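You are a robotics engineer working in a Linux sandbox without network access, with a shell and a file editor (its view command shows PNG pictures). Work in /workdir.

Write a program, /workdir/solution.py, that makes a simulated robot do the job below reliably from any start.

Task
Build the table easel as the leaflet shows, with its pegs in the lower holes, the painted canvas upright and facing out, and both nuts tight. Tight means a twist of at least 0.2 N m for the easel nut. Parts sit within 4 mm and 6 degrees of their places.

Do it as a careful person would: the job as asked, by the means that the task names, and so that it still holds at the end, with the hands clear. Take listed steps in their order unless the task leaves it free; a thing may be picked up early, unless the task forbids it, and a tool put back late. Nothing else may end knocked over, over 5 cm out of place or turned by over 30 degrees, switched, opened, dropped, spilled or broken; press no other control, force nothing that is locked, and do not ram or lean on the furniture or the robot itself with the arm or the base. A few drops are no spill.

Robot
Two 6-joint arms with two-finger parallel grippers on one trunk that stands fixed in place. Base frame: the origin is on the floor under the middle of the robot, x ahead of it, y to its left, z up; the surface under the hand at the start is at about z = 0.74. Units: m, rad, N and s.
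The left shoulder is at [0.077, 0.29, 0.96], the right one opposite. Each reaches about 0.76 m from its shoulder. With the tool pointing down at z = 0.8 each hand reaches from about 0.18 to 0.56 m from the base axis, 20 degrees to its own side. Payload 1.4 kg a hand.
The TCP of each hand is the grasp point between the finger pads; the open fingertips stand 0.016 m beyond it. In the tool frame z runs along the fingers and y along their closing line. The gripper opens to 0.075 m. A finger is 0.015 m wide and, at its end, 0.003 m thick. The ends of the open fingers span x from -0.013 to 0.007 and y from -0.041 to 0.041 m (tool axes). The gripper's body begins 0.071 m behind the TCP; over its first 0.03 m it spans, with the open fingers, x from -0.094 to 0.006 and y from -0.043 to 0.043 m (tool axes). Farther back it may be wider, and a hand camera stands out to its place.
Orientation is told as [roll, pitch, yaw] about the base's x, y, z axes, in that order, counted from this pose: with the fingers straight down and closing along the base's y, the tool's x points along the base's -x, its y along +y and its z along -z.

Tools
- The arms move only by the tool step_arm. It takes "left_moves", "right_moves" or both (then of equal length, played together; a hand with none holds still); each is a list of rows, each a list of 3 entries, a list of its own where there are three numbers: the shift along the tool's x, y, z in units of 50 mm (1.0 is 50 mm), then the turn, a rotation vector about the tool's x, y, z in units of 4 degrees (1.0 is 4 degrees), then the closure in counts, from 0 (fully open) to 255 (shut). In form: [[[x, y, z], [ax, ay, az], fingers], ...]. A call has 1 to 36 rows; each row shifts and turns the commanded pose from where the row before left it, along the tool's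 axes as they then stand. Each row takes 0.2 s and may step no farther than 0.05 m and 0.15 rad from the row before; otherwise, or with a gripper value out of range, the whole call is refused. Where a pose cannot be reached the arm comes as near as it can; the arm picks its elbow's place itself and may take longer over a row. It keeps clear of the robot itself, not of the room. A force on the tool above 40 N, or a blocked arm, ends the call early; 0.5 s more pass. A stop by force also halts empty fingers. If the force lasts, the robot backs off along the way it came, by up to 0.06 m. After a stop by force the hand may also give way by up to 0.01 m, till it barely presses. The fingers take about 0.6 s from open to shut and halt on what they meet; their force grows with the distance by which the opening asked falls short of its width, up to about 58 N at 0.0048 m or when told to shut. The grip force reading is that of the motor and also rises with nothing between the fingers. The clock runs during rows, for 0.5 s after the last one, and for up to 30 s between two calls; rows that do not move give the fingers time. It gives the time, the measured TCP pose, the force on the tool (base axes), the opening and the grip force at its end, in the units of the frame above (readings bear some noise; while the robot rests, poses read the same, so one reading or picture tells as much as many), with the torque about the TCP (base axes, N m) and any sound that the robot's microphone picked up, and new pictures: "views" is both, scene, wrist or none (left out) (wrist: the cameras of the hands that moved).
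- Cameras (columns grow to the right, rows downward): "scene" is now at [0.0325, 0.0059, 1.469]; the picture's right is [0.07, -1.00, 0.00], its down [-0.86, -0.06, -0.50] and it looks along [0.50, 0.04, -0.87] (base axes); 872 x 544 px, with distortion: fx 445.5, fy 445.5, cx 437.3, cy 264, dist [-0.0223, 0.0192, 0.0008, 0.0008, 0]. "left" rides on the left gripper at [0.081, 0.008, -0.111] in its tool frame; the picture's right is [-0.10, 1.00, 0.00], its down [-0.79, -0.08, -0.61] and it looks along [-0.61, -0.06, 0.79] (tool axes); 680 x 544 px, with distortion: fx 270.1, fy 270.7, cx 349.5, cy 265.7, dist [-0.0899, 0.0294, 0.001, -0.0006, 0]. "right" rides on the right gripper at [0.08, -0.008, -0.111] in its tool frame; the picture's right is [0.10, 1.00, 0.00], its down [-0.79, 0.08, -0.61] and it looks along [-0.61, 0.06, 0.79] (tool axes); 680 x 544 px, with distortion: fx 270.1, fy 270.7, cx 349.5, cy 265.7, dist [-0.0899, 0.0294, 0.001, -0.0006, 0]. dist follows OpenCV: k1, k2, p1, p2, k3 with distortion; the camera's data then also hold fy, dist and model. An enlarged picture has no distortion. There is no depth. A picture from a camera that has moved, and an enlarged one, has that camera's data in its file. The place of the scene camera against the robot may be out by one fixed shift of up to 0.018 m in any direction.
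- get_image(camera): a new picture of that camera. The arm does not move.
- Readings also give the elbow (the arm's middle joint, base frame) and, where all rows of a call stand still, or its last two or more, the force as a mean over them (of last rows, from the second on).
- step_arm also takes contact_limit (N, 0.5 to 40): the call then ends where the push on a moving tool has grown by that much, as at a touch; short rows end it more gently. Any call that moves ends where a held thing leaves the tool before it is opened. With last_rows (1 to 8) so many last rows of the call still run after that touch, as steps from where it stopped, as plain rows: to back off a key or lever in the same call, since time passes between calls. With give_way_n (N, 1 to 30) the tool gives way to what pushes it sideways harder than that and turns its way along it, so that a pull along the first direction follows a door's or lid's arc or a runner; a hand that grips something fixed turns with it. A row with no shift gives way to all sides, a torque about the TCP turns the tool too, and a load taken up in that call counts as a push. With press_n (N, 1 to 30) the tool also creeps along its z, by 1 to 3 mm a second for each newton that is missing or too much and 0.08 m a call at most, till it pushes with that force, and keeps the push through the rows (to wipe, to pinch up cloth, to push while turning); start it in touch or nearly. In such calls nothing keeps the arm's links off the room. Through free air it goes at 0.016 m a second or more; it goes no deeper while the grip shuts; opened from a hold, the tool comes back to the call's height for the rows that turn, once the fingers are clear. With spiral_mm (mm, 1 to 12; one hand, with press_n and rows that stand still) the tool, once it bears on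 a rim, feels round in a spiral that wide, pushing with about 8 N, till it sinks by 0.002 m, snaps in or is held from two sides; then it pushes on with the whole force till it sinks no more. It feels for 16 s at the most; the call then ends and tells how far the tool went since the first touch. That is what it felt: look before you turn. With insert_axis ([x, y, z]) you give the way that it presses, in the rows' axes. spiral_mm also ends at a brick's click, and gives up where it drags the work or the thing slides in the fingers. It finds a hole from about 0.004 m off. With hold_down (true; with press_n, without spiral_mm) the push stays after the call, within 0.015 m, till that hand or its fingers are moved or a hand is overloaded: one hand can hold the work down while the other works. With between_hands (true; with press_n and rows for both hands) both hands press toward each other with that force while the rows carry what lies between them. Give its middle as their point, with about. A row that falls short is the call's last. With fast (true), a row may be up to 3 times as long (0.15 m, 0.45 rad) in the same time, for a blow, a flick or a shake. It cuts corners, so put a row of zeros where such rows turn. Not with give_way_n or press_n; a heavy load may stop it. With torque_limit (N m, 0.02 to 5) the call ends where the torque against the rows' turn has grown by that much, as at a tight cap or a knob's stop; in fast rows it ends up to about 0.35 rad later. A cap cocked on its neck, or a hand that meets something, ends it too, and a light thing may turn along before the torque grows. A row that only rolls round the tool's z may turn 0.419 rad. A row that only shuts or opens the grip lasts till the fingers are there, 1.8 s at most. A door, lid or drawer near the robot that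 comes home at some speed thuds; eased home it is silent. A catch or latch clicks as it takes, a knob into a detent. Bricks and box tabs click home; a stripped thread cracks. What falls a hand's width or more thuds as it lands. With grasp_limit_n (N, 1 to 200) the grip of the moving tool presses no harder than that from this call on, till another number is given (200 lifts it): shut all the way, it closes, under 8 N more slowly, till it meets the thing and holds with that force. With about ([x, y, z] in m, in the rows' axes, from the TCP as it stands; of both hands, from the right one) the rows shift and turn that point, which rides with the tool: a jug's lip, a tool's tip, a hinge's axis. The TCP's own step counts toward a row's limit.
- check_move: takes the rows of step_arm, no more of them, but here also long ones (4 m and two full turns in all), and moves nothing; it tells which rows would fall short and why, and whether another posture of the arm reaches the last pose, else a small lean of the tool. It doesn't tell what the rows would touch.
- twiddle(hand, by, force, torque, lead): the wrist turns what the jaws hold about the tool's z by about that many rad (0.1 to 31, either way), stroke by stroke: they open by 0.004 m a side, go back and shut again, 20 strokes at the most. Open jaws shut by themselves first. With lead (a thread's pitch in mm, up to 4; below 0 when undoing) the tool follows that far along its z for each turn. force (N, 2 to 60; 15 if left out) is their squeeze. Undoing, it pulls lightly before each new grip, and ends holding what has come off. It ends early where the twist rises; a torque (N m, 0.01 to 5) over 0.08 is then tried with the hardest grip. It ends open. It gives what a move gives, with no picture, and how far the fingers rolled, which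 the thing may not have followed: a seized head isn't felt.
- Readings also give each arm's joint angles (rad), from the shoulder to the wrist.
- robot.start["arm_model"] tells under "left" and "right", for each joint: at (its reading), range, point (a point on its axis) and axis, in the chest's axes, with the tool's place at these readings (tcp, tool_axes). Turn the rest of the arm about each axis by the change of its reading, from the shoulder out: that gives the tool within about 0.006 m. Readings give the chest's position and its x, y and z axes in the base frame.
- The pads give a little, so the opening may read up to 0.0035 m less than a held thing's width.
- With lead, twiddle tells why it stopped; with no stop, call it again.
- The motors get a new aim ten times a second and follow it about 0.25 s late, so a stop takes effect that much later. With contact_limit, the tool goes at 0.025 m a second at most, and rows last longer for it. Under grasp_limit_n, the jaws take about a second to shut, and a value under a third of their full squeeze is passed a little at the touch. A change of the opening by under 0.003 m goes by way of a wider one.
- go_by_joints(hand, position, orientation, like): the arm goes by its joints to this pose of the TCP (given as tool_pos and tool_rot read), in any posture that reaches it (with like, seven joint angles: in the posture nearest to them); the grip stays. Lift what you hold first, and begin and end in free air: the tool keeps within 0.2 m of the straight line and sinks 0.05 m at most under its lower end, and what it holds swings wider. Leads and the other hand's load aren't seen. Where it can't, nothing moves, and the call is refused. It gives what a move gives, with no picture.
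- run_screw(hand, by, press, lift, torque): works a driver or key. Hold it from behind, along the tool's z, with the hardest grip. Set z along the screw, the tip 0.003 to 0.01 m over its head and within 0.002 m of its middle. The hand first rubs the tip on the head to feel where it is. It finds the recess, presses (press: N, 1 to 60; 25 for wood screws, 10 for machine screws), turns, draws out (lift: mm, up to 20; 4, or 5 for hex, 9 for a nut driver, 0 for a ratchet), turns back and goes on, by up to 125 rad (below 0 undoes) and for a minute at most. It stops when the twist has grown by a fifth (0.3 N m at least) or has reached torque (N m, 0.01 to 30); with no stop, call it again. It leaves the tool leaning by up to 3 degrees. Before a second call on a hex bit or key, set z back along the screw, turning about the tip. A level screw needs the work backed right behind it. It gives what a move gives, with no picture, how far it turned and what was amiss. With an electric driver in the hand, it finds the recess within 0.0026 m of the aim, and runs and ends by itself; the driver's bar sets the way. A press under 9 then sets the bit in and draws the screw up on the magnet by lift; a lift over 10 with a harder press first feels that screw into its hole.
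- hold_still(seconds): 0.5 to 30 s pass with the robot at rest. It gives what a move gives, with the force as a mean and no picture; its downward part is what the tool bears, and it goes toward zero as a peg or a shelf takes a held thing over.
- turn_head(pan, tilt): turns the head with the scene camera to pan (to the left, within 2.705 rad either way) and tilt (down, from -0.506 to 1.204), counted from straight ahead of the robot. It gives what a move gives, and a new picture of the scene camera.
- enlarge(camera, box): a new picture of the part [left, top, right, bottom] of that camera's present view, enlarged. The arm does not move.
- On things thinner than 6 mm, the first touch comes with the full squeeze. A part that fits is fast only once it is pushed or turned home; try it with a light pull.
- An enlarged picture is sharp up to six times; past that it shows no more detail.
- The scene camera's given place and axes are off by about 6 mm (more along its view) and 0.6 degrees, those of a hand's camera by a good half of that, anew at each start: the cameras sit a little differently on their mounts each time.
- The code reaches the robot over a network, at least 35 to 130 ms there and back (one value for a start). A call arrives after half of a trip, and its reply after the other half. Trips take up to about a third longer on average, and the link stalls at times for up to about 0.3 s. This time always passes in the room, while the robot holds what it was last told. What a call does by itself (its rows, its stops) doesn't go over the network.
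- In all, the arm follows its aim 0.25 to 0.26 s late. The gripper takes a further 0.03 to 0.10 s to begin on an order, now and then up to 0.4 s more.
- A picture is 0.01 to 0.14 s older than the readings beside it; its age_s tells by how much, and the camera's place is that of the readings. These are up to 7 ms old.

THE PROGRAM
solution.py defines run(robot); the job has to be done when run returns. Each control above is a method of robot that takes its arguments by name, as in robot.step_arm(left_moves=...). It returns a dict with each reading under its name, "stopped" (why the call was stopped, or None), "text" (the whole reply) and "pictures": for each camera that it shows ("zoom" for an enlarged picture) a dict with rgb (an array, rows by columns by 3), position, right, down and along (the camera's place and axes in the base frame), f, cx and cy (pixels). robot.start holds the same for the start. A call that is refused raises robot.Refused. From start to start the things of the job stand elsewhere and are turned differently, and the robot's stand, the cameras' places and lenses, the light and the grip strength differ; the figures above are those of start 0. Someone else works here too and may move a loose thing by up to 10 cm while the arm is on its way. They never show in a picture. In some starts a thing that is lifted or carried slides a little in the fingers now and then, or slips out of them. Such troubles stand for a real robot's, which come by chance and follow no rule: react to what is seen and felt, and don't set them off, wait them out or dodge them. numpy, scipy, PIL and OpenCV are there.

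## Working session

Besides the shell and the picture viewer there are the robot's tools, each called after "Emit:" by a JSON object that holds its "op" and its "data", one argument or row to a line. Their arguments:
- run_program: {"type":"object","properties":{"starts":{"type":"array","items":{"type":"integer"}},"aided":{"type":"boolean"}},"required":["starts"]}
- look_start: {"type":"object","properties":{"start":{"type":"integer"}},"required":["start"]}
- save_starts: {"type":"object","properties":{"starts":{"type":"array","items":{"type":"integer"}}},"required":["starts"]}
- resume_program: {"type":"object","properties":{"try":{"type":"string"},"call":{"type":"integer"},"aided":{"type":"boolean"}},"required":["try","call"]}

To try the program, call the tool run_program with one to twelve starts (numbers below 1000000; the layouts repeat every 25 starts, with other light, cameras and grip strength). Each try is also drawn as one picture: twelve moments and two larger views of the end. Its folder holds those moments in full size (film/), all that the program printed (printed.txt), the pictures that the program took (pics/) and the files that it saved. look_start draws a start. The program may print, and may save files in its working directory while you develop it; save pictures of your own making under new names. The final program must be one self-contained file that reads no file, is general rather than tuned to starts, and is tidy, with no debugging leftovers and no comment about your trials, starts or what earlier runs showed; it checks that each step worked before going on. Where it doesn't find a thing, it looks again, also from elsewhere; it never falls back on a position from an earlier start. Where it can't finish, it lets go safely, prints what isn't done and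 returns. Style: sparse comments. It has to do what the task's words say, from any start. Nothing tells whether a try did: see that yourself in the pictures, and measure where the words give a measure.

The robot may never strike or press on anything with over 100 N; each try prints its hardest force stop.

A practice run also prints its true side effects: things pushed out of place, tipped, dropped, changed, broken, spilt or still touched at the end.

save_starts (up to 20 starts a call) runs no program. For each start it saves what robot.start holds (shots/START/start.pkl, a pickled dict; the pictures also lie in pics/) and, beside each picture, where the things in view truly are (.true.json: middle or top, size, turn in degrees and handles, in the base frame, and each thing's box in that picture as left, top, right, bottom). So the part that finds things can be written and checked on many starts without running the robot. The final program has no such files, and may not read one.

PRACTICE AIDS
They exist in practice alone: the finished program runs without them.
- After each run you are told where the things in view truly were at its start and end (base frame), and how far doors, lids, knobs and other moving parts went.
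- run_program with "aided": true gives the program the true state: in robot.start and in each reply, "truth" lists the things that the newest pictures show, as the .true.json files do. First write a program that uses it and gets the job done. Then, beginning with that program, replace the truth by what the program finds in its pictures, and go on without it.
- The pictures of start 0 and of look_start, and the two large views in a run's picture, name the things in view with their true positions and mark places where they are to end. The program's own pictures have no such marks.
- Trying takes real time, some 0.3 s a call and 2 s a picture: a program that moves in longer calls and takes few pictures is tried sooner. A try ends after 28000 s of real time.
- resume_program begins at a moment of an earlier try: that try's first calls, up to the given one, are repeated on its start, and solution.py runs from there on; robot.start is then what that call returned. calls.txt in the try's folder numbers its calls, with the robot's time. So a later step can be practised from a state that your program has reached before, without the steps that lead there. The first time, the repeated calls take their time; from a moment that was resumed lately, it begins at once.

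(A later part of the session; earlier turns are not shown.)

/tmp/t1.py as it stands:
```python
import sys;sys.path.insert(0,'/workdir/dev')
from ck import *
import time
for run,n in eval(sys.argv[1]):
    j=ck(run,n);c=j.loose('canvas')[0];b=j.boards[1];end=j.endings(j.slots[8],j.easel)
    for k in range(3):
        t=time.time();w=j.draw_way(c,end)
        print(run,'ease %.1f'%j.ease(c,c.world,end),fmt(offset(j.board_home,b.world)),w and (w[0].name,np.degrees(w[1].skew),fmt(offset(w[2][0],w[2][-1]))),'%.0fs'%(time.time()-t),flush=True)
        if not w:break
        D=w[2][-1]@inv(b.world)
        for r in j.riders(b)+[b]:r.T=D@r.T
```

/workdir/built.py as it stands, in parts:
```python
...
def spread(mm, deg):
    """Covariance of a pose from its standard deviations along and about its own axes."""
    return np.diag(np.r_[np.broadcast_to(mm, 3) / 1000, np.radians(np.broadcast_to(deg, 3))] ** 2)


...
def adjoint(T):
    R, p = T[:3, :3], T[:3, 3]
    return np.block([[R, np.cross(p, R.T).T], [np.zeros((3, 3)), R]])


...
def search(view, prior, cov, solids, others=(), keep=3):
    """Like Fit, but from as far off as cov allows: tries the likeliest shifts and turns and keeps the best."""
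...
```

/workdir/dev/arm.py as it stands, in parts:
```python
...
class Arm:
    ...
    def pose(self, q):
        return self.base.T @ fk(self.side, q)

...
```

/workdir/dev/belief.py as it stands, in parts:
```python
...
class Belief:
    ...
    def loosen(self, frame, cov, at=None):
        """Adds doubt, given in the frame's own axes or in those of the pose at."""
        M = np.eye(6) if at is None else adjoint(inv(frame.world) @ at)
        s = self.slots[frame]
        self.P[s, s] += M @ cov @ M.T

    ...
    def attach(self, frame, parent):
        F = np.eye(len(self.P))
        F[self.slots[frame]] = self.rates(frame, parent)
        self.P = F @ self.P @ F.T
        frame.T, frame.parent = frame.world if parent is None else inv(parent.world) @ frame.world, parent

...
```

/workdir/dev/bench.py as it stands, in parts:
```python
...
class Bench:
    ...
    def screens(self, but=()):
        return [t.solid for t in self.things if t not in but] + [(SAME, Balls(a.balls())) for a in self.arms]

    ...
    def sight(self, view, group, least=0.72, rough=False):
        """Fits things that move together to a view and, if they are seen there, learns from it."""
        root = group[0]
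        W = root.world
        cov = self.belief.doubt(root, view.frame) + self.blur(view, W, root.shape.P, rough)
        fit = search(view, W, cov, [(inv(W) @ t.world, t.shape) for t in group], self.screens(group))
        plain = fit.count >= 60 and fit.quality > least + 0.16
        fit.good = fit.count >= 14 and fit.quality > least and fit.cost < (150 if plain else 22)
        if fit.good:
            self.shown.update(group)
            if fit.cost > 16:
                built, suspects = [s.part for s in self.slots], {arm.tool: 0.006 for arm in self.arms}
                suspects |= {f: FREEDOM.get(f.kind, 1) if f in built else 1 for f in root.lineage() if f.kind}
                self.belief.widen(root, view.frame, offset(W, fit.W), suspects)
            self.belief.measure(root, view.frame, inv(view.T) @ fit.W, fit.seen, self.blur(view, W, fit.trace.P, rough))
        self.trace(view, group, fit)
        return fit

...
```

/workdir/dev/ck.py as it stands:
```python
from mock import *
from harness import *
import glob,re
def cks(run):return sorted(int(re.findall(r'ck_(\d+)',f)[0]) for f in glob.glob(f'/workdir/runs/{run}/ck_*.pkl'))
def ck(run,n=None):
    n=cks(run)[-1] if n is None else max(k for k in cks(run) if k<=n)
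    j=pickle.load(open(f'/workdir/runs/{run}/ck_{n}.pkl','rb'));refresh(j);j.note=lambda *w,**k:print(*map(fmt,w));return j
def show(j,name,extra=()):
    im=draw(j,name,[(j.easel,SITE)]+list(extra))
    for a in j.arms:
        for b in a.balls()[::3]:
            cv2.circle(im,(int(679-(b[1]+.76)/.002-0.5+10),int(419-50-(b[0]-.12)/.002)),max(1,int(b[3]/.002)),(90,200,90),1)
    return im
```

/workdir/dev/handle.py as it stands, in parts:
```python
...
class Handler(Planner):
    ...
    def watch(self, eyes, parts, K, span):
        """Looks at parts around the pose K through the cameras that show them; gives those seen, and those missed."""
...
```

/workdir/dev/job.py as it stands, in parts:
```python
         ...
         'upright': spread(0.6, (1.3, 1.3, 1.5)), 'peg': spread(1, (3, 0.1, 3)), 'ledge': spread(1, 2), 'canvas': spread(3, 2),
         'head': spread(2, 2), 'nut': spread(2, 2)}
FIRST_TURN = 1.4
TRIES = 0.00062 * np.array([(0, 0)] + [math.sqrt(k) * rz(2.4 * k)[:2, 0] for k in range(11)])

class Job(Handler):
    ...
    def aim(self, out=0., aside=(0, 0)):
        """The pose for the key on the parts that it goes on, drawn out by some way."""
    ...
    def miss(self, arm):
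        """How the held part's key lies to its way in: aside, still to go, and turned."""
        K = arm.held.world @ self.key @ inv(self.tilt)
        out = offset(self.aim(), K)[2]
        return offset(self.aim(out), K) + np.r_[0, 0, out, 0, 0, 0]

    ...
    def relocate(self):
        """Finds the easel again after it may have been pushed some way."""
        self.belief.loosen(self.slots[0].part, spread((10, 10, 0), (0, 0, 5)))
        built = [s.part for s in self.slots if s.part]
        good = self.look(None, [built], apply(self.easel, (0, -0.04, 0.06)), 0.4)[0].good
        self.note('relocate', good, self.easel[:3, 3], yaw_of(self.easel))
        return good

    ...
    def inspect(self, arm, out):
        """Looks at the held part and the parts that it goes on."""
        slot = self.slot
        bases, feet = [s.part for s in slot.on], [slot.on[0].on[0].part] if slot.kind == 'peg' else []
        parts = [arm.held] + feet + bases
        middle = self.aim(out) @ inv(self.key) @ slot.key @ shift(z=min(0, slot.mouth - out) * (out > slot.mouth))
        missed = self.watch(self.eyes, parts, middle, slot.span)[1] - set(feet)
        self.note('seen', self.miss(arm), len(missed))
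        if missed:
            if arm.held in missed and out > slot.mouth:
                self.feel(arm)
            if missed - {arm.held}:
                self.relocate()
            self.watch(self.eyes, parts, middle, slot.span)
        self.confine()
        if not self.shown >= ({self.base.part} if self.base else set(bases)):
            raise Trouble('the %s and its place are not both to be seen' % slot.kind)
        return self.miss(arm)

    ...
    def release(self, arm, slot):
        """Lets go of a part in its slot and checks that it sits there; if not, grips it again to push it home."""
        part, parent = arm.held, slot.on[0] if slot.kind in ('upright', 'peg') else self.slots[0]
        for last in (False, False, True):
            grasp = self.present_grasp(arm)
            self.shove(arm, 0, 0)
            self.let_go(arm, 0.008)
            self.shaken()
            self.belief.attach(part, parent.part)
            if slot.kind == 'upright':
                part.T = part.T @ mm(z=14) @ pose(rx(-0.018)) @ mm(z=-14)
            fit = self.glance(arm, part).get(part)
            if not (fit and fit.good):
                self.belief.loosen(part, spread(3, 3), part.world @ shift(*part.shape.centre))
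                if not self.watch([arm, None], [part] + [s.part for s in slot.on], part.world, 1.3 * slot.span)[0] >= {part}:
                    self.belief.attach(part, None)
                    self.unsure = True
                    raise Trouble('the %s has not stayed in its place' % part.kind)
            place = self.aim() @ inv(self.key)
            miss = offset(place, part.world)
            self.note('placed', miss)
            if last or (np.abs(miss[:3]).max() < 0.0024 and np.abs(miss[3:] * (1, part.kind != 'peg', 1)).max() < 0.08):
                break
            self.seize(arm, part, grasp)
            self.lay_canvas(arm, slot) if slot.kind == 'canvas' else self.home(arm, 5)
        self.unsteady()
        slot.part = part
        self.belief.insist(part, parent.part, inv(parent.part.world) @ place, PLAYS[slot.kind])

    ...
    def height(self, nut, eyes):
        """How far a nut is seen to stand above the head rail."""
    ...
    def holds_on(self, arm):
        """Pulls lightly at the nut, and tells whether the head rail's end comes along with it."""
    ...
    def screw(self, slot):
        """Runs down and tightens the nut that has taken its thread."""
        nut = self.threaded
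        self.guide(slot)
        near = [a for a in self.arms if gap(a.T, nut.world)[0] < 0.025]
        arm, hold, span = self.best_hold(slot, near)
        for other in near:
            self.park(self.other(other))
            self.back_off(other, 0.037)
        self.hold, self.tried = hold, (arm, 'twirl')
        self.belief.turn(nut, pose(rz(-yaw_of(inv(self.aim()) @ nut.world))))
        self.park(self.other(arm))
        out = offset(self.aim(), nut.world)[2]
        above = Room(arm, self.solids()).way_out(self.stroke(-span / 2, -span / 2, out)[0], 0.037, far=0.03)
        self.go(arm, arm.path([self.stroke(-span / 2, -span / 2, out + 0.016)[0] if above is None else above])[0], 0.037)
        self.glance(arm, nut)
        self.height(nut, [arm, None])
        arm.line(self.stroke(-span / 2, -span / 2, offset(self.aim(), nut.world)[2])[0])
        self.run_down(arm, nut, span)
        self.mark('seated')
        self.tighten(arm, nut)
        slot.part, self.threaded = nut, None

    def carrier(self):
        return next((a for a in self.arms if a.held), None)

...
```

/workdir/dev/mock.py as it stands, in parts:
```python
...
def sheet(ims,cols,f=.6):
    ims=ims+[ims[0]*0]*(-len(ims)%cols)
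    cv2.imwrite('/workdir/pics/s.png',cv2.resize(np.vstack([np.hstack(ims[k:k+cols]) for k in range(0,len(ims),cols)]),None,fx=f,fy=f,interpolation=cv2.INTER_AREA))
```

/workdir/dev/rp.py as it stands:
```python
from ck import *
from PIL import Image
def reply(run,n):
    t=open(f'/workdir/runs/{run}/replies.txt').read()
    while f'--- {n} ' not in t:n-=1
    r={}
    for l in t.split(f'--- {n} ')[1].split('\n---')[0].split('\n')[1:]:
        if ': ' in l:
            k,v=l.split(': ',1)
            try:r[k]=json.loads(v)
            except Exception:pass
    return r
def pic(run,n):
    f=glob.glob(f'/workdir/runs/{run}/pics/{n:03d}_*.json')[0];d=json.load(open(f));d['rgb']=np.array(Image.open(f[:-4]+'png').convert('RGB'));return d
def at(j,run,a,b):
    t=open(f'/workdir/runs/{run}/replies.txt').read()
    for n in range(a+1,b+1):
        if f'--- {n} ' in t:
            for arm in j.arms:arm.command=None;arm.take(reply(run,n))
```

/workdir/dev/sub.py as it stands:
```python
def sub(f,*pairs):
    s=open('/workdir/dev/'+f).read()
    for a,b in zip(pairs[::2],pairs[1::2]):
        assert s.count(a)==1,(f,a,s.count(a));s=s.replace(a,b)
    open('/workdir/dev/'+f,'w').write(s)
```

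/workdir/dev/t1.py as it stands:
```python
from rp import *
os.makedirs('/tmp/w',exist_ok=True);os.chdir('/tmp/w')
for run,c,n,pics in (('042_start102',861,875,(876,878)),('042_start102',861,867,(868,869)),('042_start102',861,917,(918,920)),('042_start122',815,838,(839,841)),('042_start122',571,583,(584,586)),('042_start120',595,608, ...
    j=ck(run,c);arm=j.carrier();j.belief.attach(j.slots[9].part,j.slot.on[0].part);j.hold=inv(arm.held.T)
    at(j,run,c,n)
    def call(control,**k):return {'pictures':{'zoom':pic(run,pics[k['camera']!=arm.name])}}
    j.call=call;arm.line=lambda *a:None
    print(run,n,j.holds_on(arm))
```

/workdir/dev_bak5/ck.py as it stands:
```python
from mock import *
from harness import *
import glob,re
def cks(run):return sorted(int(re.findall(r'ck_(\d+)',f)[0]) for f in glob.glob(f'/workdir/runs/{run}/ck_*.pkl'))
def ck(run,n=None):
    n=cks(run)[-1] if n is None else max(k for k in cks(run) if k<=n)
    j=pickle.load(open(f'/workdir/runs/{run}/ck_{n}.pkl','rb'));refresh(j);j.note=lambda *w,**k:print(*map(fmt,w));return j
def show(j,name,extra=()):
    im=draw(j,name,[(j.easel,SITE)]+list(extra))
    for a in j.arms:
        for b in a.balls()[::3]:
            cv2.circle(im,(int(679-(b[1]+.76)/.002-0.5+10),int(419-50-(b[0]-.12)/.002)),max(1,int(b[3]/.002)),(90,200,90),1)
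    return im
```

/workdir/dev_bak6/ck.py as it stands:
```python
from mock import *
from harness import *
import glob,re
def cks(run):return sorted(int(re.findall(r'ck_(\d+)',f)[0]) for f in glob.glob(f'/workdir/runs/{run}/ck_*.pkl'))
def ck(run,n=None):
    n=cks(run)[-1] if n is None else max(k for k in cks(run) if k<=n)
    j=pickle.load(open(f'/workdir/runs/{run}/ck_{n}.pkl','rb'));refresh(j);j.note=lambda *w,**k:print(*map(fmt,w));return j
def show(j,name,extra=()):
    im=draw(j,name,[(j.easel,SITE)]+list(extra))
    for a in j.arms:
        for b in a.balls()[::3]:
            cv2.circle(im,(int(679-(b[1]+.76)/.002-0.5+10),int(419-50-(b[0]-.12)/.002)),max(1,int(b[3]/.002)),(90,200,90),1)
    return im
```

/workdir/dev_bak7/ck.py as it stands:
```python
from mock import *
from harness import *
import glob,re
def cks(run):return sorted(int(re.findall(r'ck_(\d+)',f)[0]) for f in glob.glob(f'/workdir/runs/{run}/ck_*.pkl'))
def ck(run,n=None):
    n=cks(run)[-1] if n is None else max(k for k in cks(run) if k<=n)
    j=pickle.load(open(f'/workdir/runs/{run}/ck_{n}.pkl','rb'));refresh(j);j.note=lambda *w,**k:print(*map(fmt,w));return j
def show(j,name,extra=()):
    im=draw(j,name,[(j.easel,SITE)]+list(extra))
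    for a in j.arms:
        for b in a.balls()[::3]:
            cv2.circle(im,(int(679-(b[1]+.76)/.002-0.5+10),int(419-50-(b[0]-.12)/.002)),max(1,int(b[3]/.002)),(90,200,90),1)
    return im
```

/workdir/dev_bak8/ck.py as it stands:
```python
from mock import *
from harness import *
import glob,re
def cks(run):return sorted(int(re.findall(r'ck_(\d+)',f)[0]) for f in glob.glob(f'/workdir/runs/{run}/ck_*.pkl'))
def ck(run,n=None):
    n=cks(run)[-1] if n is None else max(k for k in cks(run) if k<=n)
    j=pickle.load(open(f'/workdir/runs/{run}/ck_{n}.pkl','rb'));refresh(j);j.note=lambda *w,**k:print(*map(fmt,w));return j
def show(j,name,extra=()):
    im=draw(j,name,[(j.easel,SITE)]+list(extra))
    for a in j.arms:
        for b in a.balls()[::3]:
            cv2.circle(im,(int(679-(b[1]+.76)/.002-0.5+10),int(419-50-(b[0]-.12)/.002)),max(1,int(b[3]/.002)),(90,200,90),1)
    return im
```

```bash
cd /workdir/runs/042_start102; ls pics | grep json | sort -n | awk -F_ '$1>=860 && $1<=890' | tr '\n' ' '; sed -n '860,880p' calls.txt | tr '\n' ';'
```

```text
860_zoom.json 861_zoom.json 862_zoom.json 866_zoom.json 867_zoom.json 870_zoom.json 871_zoom.json 874_zoom.json 875_zoom.json 890_left.json 860 1314.3 s go_by_joints;861 1314.4 s get_image;862 1315.9 s step_arm;863 1316.0 s enlarge;864 1316.2 s enlarge;865 1317.3 s step_arm;866 1318.1 s go_by_joints;867 1319.1 s step_arm;868 1319.2 s enlarge;869 1319.3 s enlarge;870 1320.4 s step_arm;871 1321.4 s step_arm;872 1322.4 s step_arm;873 1323.6 s step_arm;874 1327.2 s step_arm;875 1328.4 s step_arm;876 1328.5 s enlarge;877 1328.8 s enlarge;878 1329.0 s enlarge;879 1333.0 s step_arm;880 1333.8 s go_by_joints;
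```

```bash
cd /workdir/dev; python - <<'E'
s=open('rp.py').read()
s=s.replace("""    f=glob.glob(f'/workdir/runs/{run}/pics/{n:03d}_*.json')[0];""","""    C=[int(l.split()[0]) for l in open(f'/workdir/runs/{run}/calls.txt') if 'enlarge' in l];F=sorted(glob.glob(f'/workdir/runs/{run}/pics/*_zoom.json'),key=lambda f:int(f.split('/')[-1].split('_')[0]))
    assert len(C)==len(F),(len(C),len(F));f=F[C.index(n)];""")
open('rp.py','w').write(s)
E
python t1.py 2>&1 | tail -60
```

```text
  pic 220 nut OK n120 q0.98 c0.9 [-1.6 -0.1 0.5|-0.1 0.5 0.0]
  pic 220 head BAD n247 q0.71 c3.5 [-1.4 -0.0 1.5|2.3 -0.1 0.5]
  pic 221 nut OK n135 q0.94 c1.3 [1.1 0.9 -0.1|-0.1 -0.4 0.0]
  pic 221 head BAD n240 q0.54 c2.0 [-1.5 -0.7 1.7|0.5 -0.1 0.7]
pulled 0.0095 [-1.7 -1.2 7.1|0.3 0.3 -111.5] []
042_start102 875 False
  pic 220 nut OK n119 q0.98 c0.6 [-1.4 -0.0 0.5|-0.0 0.3 0.0]
  pic 220 head OK n126 q0.74 c2.0 [-0.3 0.9 -1.4|1.8 -0.0 0.1]
  pic 221 nut OK n74 q0.74 c2.2 [0.4 -4.2 0.3|-0.2 -0.2 -0.0]
  pic 221 head BAD n237 q0.55 c3.7 [-1.3 0.3 0.8|1.0 0.3 1.2]
pulled 0.0055 [-1.9 -0.5 12.2|0.2 -0.1 -0.3] [12.1571]
042_start102 867 False
  pic 220 nut OK n121 q0.98 c4.7 [-1.9 -0.0 0.4|0.0 1.4 0.0]
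  pic 220 head BAD n256 q0.62 c6.6 [-3.4 1.7 1.8|2.2 0.5 0.1]
  pic 221 nut OK n137 q0.91 c1.0 [1.7 1.6 0.7|-0.1 0.4 0.0]
  pic 221 head BAD n237 q0.53 c9.9 [-3.7 -0.7 2.1|0.9 -0.5 1.7]
pulled 0.0095 [-4.5 0.3 7.4|0.2 -0.1 -114.1] []
042_start102 917 False
Traceback (most recent call last):
  File "/workdir/dev/t1.py", line 8, in <module>
    print(run,n,j.holds_on(arm))
                ~~~~~~~~~~^^^^^
  File "/workdir/dev/job.py", line 429, in holds_on
    if self.watch([eye], [nut, head], nut.world, 0.08)[0] == {nut, head}:
       ~~~~~~~~~~^^^^^^^^^^^^^^^^^^^^^^^^^^^^^^^^^^^^^
  File "/workdir/dev/handle.py", line 107, in watch
    for part, fit in zip(shown, self.look(eye, [[p] for p in shown], K[:3, 3], span)):
                                ~~~~~~~~~^^^^^^^^^^^^^^^^^^^^^^^^^^^^^^^^^^^^^^^^^^^
  File "/workdir/dev/handle.py", line 62, in look
    view = self.shoot(arm, at, self.zoom(arm, (arm.camera if arm else self.head).world, at, span))
  File "/workdir/dev/bench.py", line 47, in shoot
    return View(self.enlarged(name, x[:2] / x[2], zoom), eye)
                ~~~~~~~~~~~~~^^^^^^^^^^^^^^^^^^^^^^^^^^
  File "/workdir/dev/bench.py", line 54, in enlarged
    return self.call('enlarge', camera=name, box=[int(k) for k in np.r_[u - half, u + half]])['pictures']['zoom']
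           ~~~~~~~~~^^^^^^^^^^^^^^^^^^^^^^^^^^^^^^^^^^^^^^^^^^^^^^^^^^^^^^^^^^^^^^^^^^^^^^^^^
  File "/workdir/dev/t1.py", line 6, in call
    def call(control,**k):return {'pictures':{'zoom':pic(run,pics[k['camera']!=arm.name])}}
                                                     ~~~^^^^^^^^^^^^^^^^^^^^^^^^^^^^^^^^^
  File "/workdir/dev/rp.py", line 15, in pic
    assert len(C)==len(F),(len(C),len(F));f=F[C.index(n)];d=json.load(open(f));d['rgb']=np.array(Image.open(f[:-4]+'png').convert('RGB'));return d
                                              ~~~~~~~^^^
ValueError: 839 is not in list
```

```bash
cd /workdir/dev; cat > t1.py <<'E'
from rp import *
os.makedirs('/tmp/w',exist_ok=True);os.chdir('/tmp/w');ims=[]
for run,c,n,pics in (('042_start102',861,875,(876,878)),('042_start102',861,867,(868,869)),('042_start122',815,838,(839,841)),('042_start122',571,583,(584,586)),('042_start120',595,608,(609,611)),('042_start120',595,596,(597,599))):
    j=ck(run,c);arm=j.carrier();j.belief.attach(j.slots[9].part,j.slot.on[0].part);j.hold=inv(arm.held.T)
    at(j,run,c,n)
    C=[int(l.split()[0]) for l in open(f'/workdir/runs/{run}/calls.txt') if 'enlarge' in l and pics[0]-1<=int(l.split()[0])<=pics[1]];print(C)
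    def call(control,**k):return {'pictures':{'zoom':pic(run,C[0 if k['camera']==arm.name else -1])}}
    j.call=call;arm.line=lambda *a:None;p=j.pic
    print(run,n,j.holds_on(arm));ims+=[cv2.imread('ov/%03d.jpg'%k) for k in range(p+1,j.pic+1)]
sheet(ims[:12],4,.7)
E
python t1.py 2>&1 | tail -40
```

```text
[876, 877, 878]
  pic 220 nut OK n120 q0.98 c0.9 [-1.6 -0.1 0.5|-0.1 0.5 0.0]
  pic 220 head BAD n247 q0.71 c3.5 [-1.4 -0.0 1.5|2.3 -0.1 0.5]
  pic 221 nut OK n135 q0.94 c1.3 [1.1 0.9 -0.1|-0.1 -0.4 0.0]
  pic 221 head BAD n240 q0.54 c2.0 [-1.5 -0.7 1.7|0.5 -0.1 0.7]
pulled 0.0095 [-1.7 -1.2 7.1|0.3 0.3 -111.5] []
042_start102 875 False
[868, 869]
  pic 220 nut OK n119 q0.98 c0.6 [-1.4 -0.0 0.5|-0.0 0.3 0.0]
  pic 220 head OK n126 q0.74 c2.0 [-0.3 0.9 -1.4|1.8 -0.0 0.1]
  pic 221 nut OK n74 q0.74 c2.2 [0.4 -4.2 0.3|-0.2 -0.2 -0.0]
  pic 221 head BAD n237 q0.55 c3.7 [-1.3 0.3 0.8|1.0 0.3 1.2]
pulled 0.0055 [-1.9 -0.5 12.2|0.2 -0.1 -0.3] [12.1571]
042_start102 867 False
[840, 841]
  pic 187 nut OK n125 q0.97 c0.8 [0.1 -0.9 0.1|0.4 0.1 0.0]
  pic 187 head OK n221 q0.79 c5.5 [-1.2 0.2 -3.5|-2.5 -0.2 -0.2]
pulled 0.0095 [1.2 -3.4 5.5|0.3 1.5 -106.8] [5.8403]
042_start122 838 True
[585, 586]
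  pic 152 nut OK n122 q0.98 c1.6 [-0.1 -0.3 0.0|-0.9 0.4 -0.0]
  pic 152 head OK n150 q0.94 c5.2 [-1.8 -0.4 -4.2|1.9 -0.6 0.6]
pulled 0.0095 [-1.4 -0.2 4.4|0.1 -0.8 -91.2] [5.04]
042_start122 583 True
[610, 611]
  pic 155 nut OK n123 q0.99 c2.1 [-0.2 -0.5 0.2|-0.2 0.1 0.0]
  pic 155 head OK n214 q0.93 c2.6 [-0.6 -0.4 -2.0|1.3 -0.3 0.8]
  pic 156 nut OK n46 q0.95 c5.3 [1.5 -0.9 -4.6|0.5 -0.2 0.0]
  pic 156 head OK n149 q0.93 c7.5 [-2.1 1.5 -1.5|2.5 -1.1 0.5]
pulled 0.0095 [0.1 -0.0 5.0|-0.3 0.2 -31.9] [4.9329 3.5718]
042_start120 608 True
[598, 599]
  pic 155 nut OK n122 q0.93 c1.1 [0.9 2.1 -0.1|-0.4 -0.0 0.0]
  pic 155 head OK n190 q0.84 c1.5 [-0.5 -1.6 -1.9|1.0 -0.0 0.0]
  pic 156 nut OK n95 q0.87 c1.5 [0.1 0.6 0.9|0.5 -0.6 0.0]
  pic 156 head OK n141 q0.99 c0.6 [-0.1 0.8 -0.8|-0.6 0.2 -0.3]
pulled 0.0095 [-0.7 -0.3 9.0|-0.1 0.3 -0.1] [9.065  8.2986]
042_start120 596 False
```

View /workdir/pics/s.png

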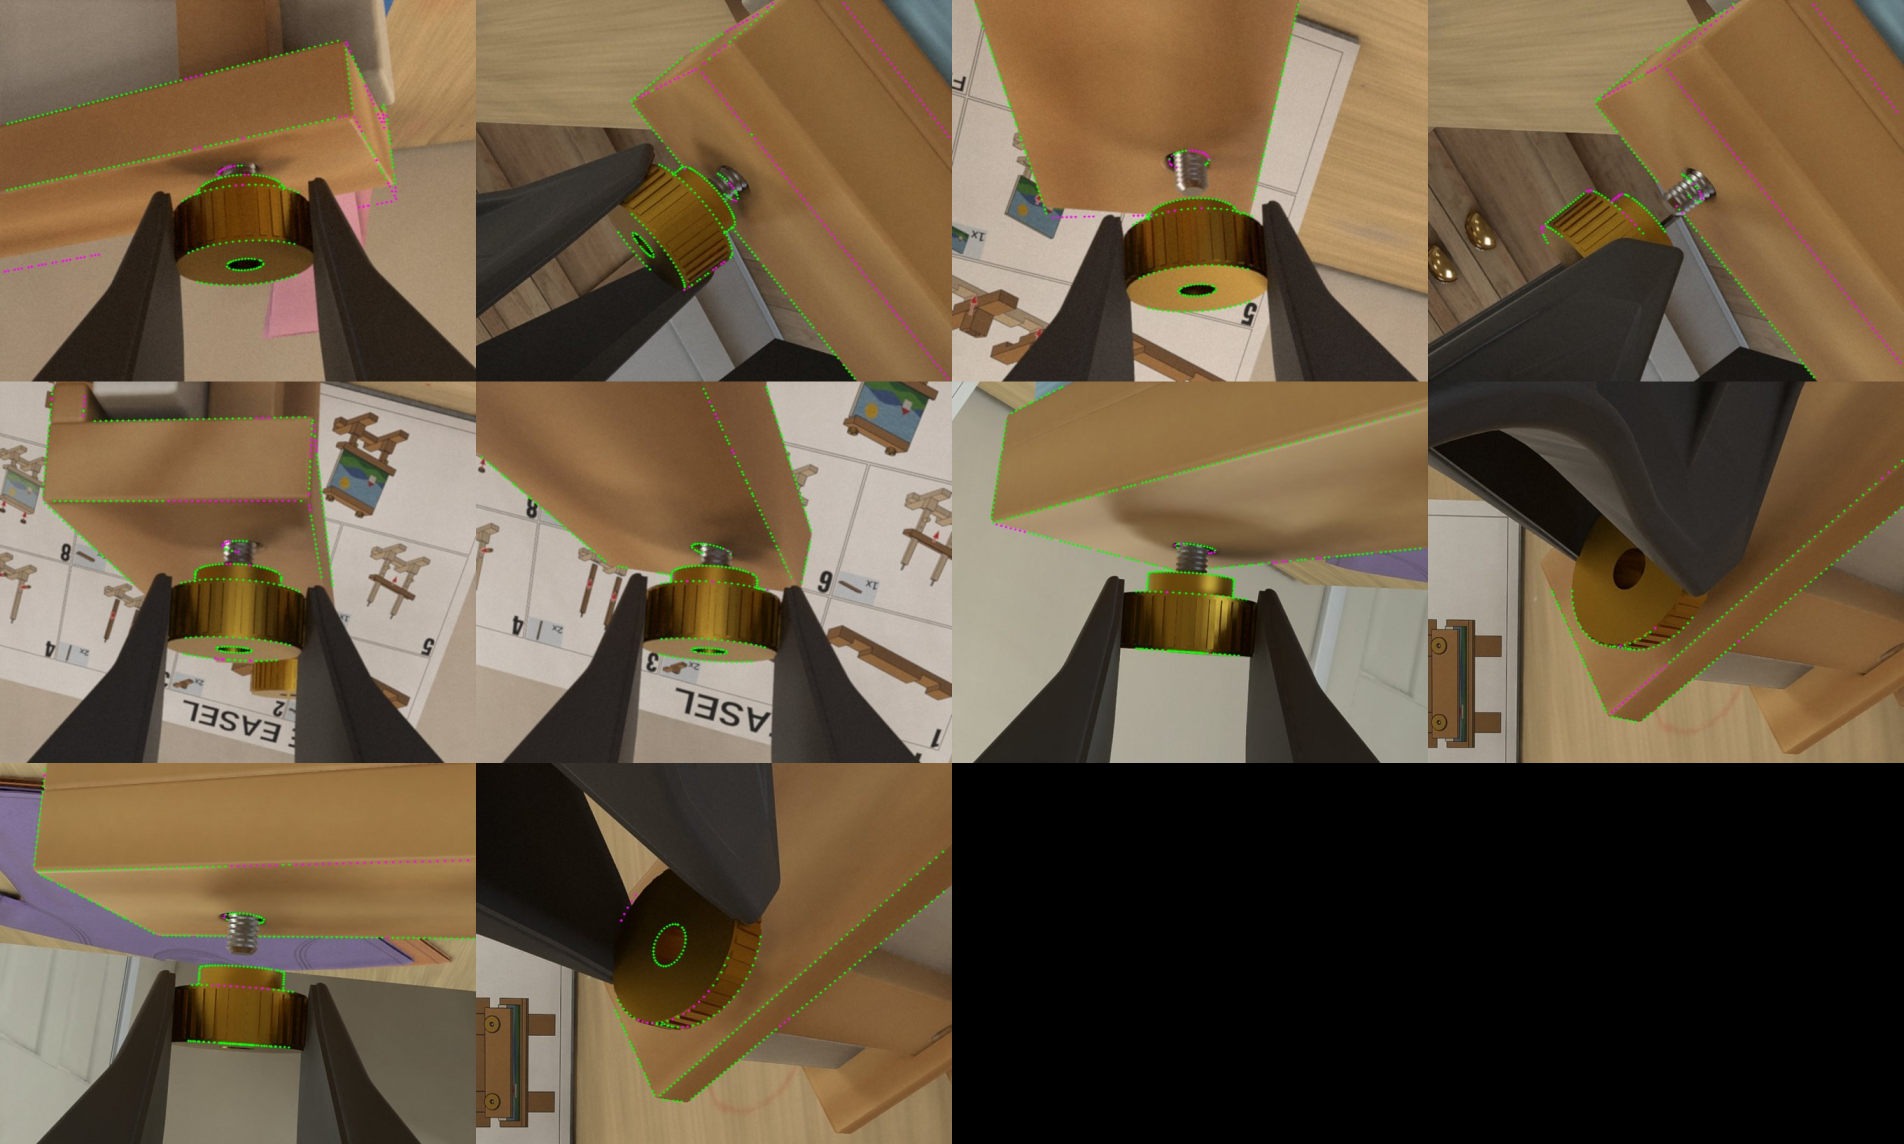

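```bash
cd /workdir/dev; for s in 102 104 106 108 113 120 122; do grep -B1 "MARK done head" ../runs/042_start$s/log.txt | head -1; done; sed -i 's/spread((0.7, 0.7, 0.1), (1.2, 1.6, 0.6))/spread((0.7, 0.7, 0.1), (6, 1.6, 0.6))/' job.py; python t1.py 2>&1 | grep -v "nut OK"; awk '$1>=826 && $1<=839' ../runs/042_start102/all.txt | cut -c1-120; grep -n "head" parts.py
```

```text
838 1258s placed [0.2 -1.7 -0.4|-0.1 -0.1 0.5]
715 1144s placed [-0.5 -1.3 0.7|2.2 -0.1 -1.4]
1180 1820s placed [-0.4 -0.4 2.0|2.0 2.0 -0.8]
626 948s placed [0.6 -0.2 0.1|2.8 0.1 -0.5]
621 1020s placed [0.5 -0.3 0.2|1.5 0.1 -0.3]
573 922s placed [-0.2 -0.2 0.3|2.7 0.2 -0.4]
546 885s placed [0.7 0.3 0.4|2.0 0.2 -0.2]
[876, 877, 878]
  pic 220 head OK n242 q0.74 c1.7 [-1.5 -0.6 1.0|2.8 -0.2 0.6]
  pic 221 head BAD n237 q0.52 c2.0 [-1.5 -0.8 1.8|0.5 -0.1 0.7]
pulled 0.0095 [-1.7 -1.2 7.1|0.3 0.3 -111.5] [4.4298]
042_start102 875 True
[868, 869]
  pic 220 head OK n122 q0.96 c3.3 [-2.5 1.6 0.0|7.6 -0.2 0.1]
  pic 221 head BAD n236 q0.56 c3.1 [-1.3 0.3 0.8|1.0 0.3 1.2]
pulled 0.0055 [-1.9 -0.5 12.2|0.2 -0.1 -0.3] [10.8347]
042_start102 867 False
[840, 841]
  pic 187 head OK n221 q0.79 c2.6 [-1.1 0.3 -3.2|-2.6 -0.5 -0.1]
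pulled 0.0095 [1.2 -3.4 5.5|0.3 1.5 -106.8] [5.8119]
042_start122 838 True
[585, 586]
  pic 152 head OK n150 q0.96 c3.1 [-1.8 -0.4 -4.2|2.0 -0.6 0.6]
pulled 0.0095 [-1.4 -0.2 4.4|0.1 -0.8 -91.2] [5.0148]
042_start122 583 True
[610, 611]
  pic 155 head OK n211 q0.93 c1.6 [-0.5 -0.4 -2.0|1.3 -0.3 0.8]
  pic 156 head OK n149 q0.93 c2.8 [-1.8 1.2 -2.3|2.7 -1.2 0.6]
pulled 0.0095 [0.1 -0.0 5.0|-0.3 0.2 -31.9] [4.9184 3.9321]
042_start120 608 True
[598, 599]
  pic 155 head OK n189 q0.95 c2.1 [-0.0 -1.7 -2.1|1.3 -0.0 0.9]
  pic 156 head OK n141 q0.99 c0.4 [-0.1 0.7 -0.9|-0.6 0.1 -0.3]
pulled 0.0095 [-0.7 -0.3 9.0|-0.1 0.3 -0.1] [9.2036 8.2546]
042_start120 596 False
827 1242s settle [-0.4 -0.6 22.6|-0.0 -0.0 -0.1]
828 1243s peck [0.6 -0.1 12.7|-0.1 0.1 0.1]
829 1245s shove 0 1 0 [-0.4 -0.9 1.2|-0.3 -0.2 -0.2] [-0.9  0.5  2. ]
830 1246s shove 0 1.25 0 [-0.3 -1.1 1.3|-0.3 -0.2 -0.2] [-2.6  1.9 -0.8]
831 1250s shove 0 2.5 1 [0.5 -1.3 1.5|-0.2 0.0 0.2] [-2.8  1.7 -0.3]
832 1253s shove 0 2.5 2 [0.3 -0.8 1.1|-0.3 -0.1 0.2] [-2.9  1.4  0.5]
833 1254s shove 0 0 0 [0.1 -0.3 0.9|-0.2 -0.0 0.0] [-1.5  1.3 -0.4]
838 1258s   pic 213 upright board OK n242 q0.88 c0.2 [0.5 -0.8 0.2|-0.1 -0.0 -0.1]
838 1258s   pic 213 upright BAD n7 q0.86 c0.7 [-0.1 -0.6 -0.1|0.2 -0.2 -0.1]
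838 1258s   pic 213 rail BAD n8 q1.00 c0.1 [0.3 -0.0 0.0|-0.0 -0.0 -0.0]
838 1258s   pic 213 foot BAD n12 q1.00 c0.5 [-0.9 -0.2 -0.2|-0.0 0.0 -0.0]
838 1258s   pic 213 nut OK n18 q0.82 c0.7 [0.1 -1.1 -1.0|-0.0 0.1 -0.1]
838 1258s   pic 213 head OK n89 q0.86 c3.9 [0.4 -1.5 -1.7|0.1 -0.0 0.4]
838 1258s placed [0.2 -1.7 -0.4|-0.1 -0.1 0.5]
838 1258s MARK done head 11:27:39 cpu 109 rss 285
838 1258s fetch nut left 1.374 18 [-0.0059  0.0102  0.0188] [ 0.2939 -0.509  -0.809 ]
18:    'head': Shape([(-85, 85, -29.9, 13.9, 0, 13.8), (-85, 85, -29.9, -24.1, -7, 0)], rims=[((x, 0, 13.8), EZ, 3.75) for x in (-60, 60)]),
```

View /workdir/pics/s.png

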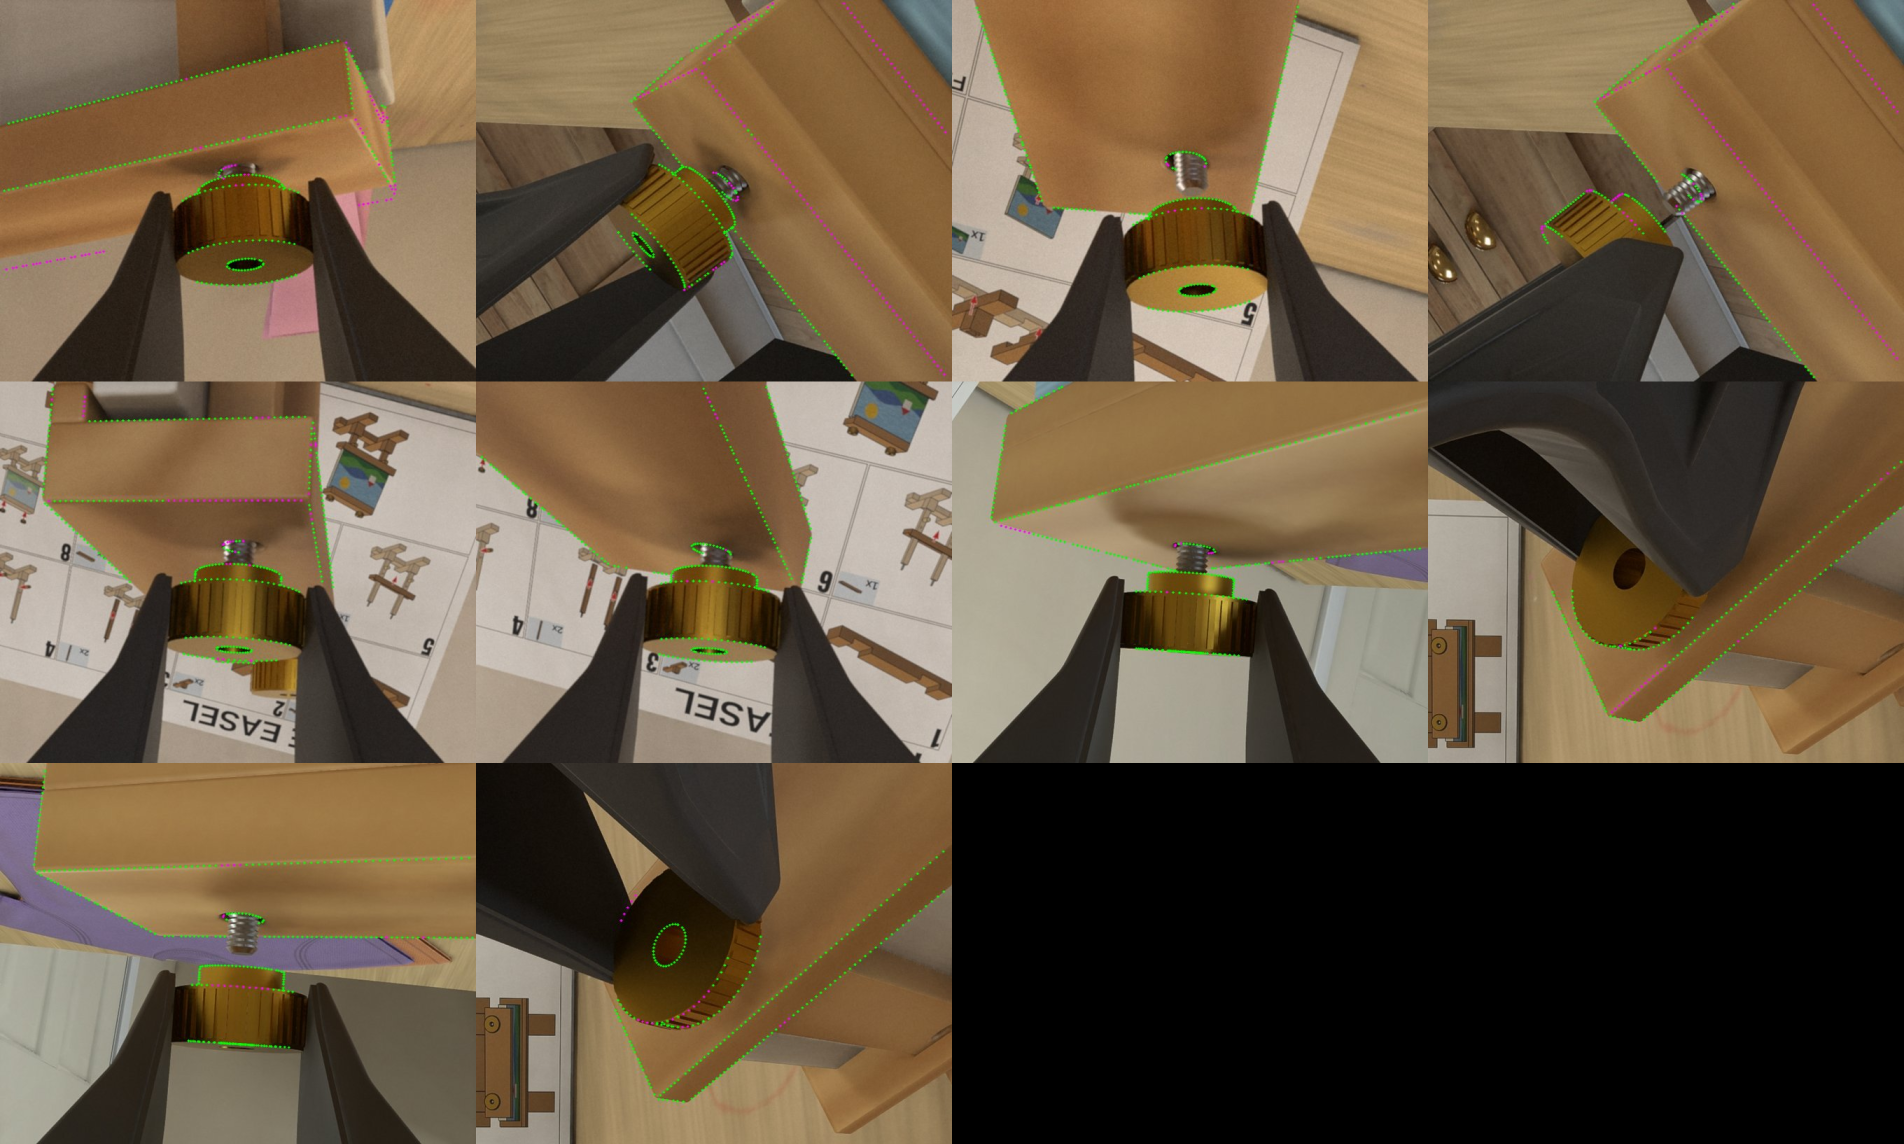

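```bash
cd /workdir/dev; cat > e1.py <<'E'
from sub import sub
sub('bench.py',
'''        fit = search(view, W, cov, [(inv(W) @ t.world, t.shape) for t in group], self.screens(group))
''','''        solids, screens = [(inv(W) @ t.world, t.shape) for t in group], self.screens(group)
        tips = (0, 0.07, 0.13, -0.07) if root.kind == 'head' and root.parent and cov[3, 3] > 0.07 ** 2 else (0,)
        fit = max((search(view, W @ pose(rx(tip)), cov, solids, screens) for tip in tips), key=lambda f: f.merit)
''')
sub('job.py',
"'head': spread(2, 2),","'head': spread(2, (6, 2, 2)),",
'''                part.T = part.T @ mm(z=14) @ pose(rx(-0.018)) @ mm(z=-14)
''','''                part.T = part.T @ mm(z=14) @ pose(rx(-0.018)) @ mm(z=-14)
            if slot.kind == 'head':
                self.belief.loosen(part, TIPPING)
''',
'''np.abs(miss[3:] * (1, part.kind != 'peg', 1)).max() < 0.08):''','''np.abs(miss[3:] * (0.45 if part.kind == 'head' else 1, part.kind != 'peg', 1)).max() < 0.08):''',
'''FIRST_TURN = 1.4
''','''TIPPING = adjoint(mm(y=-6)) @ spread(0.2, (4.5, 0, 0)) @ adjoint(mm(y=-6)).T
FIRST_TURN = 1.4
''',
'''spread((0.7, 0.7, 0.1), (6, 1.6, 0.6)), self.aim())
''','''spread((0.7, 0.7, 0.1), (1, 1.6, 0.6)), self.aim())
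            self.belief.loosen(head, TIPPING)
''',
'''        if missed:
            self.relocate()
            seen, missed = self.watch(eyes, [nut, head''','''        if missed:
            self.relocate()
            self.belief.loosen(head, TIPPING)
            seen, missed = self.watch(eyes, [nut, head''',
'''        self.height(nut, [arm, None])
''','''        self.belief.loosen(self.slots[9].part, TIPPING)
        self.height(nut, [arm])
''')
E
python e1.py;  python t1.py 2>&1 | grep -v "nut OK"; cat > t2.py <<'E'
from ck import *
ims=[]
for st,n in (('100',189),('100',442),('100',510),('110',150),('110',222),('117',144),('117',491),('111',496)):
    j=ck('042_start'+st,n);ims.append(show(j,f'{st} {n}'))
sheet(ims,3,.9)
E
python t2.py
```

```text
[876, 877, 878]
  pic 220 head OK n243 q0.90 c2.0 [-1.5 1.4 0.7|0.5 -0.1 0.5]
  pic 221 head OK n213 q0.89 c12.2 [-2.1 5.9 -2.1|1.8 -0.1 0.7]
pulled 0.0095 [-1.7 -1.2 7.1|0.3 0.3 -111.5] [4.8557 6.4017]
042_start102 875 True
[868, 869]
  pic 220 head OK n123 q0.95 c5.4 [-2.5 1.6 0.0|7.6 -0.2 0.1]
  pic 221 head OK n224 q0.75 c1.0 [-1.2 -1.5 0.4|-0.4 0.1 0.1]
pulled 0.0055 [-1.9 -0.5 12.2|0.2 -0.1 -0.3] [10.8082 10.0487]
042_start102 867 False
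[840, 841]
  pic 187 head OK n220 q0.80 c2.3 [-1.0 0.6 -3.1|1.4 -0.5 -0.1]
pulled 0.0095 [1.2 -3.4 5.5|0.3 1.5 -106.8] [5.8302]
042_start122 838 True
[585, 586]
  pic 152 head OK n153 q0.94 c4.0 [-1.8 -0.9 -4.1|-5.5 -0.6 0.6]
pulled 0.0095 [-1.4 -0.2 4.4|0.1 -0.8 -91.2] [5.0195]
042_start122 583 True
[610, 611]
  pic 155 head OK n215 q0.94 c1.7 [-0.7 -0.5 -2.0|-2.7 -0.3 0.8]
  pic 156 head OK n150 q0.98 c3.0 [-1.1 1.2 -2.2|4.5 0.4 -0.2]
pulled 0.0095 [0.1 -0.0 5.0|-0.3 0.2 -31.9] [4.9103 5.2239]
042_start120 608 True
[598, 599]
  pic 155 head OK n193 q0.95 c2.3 [-0.3 -2.1 -1.9|-2.8 -0.0 0.8]
  pic 156 head OK n143 q0.99 c3.2 [0.1 0.4 -1.3|-8.0 0.1 -0.3]
pulled 0.0095 [-0.7 -0.3 9.0|-0.1 0.3 -0.1] [9.1193 8.5628]
042_start120 596 False
```

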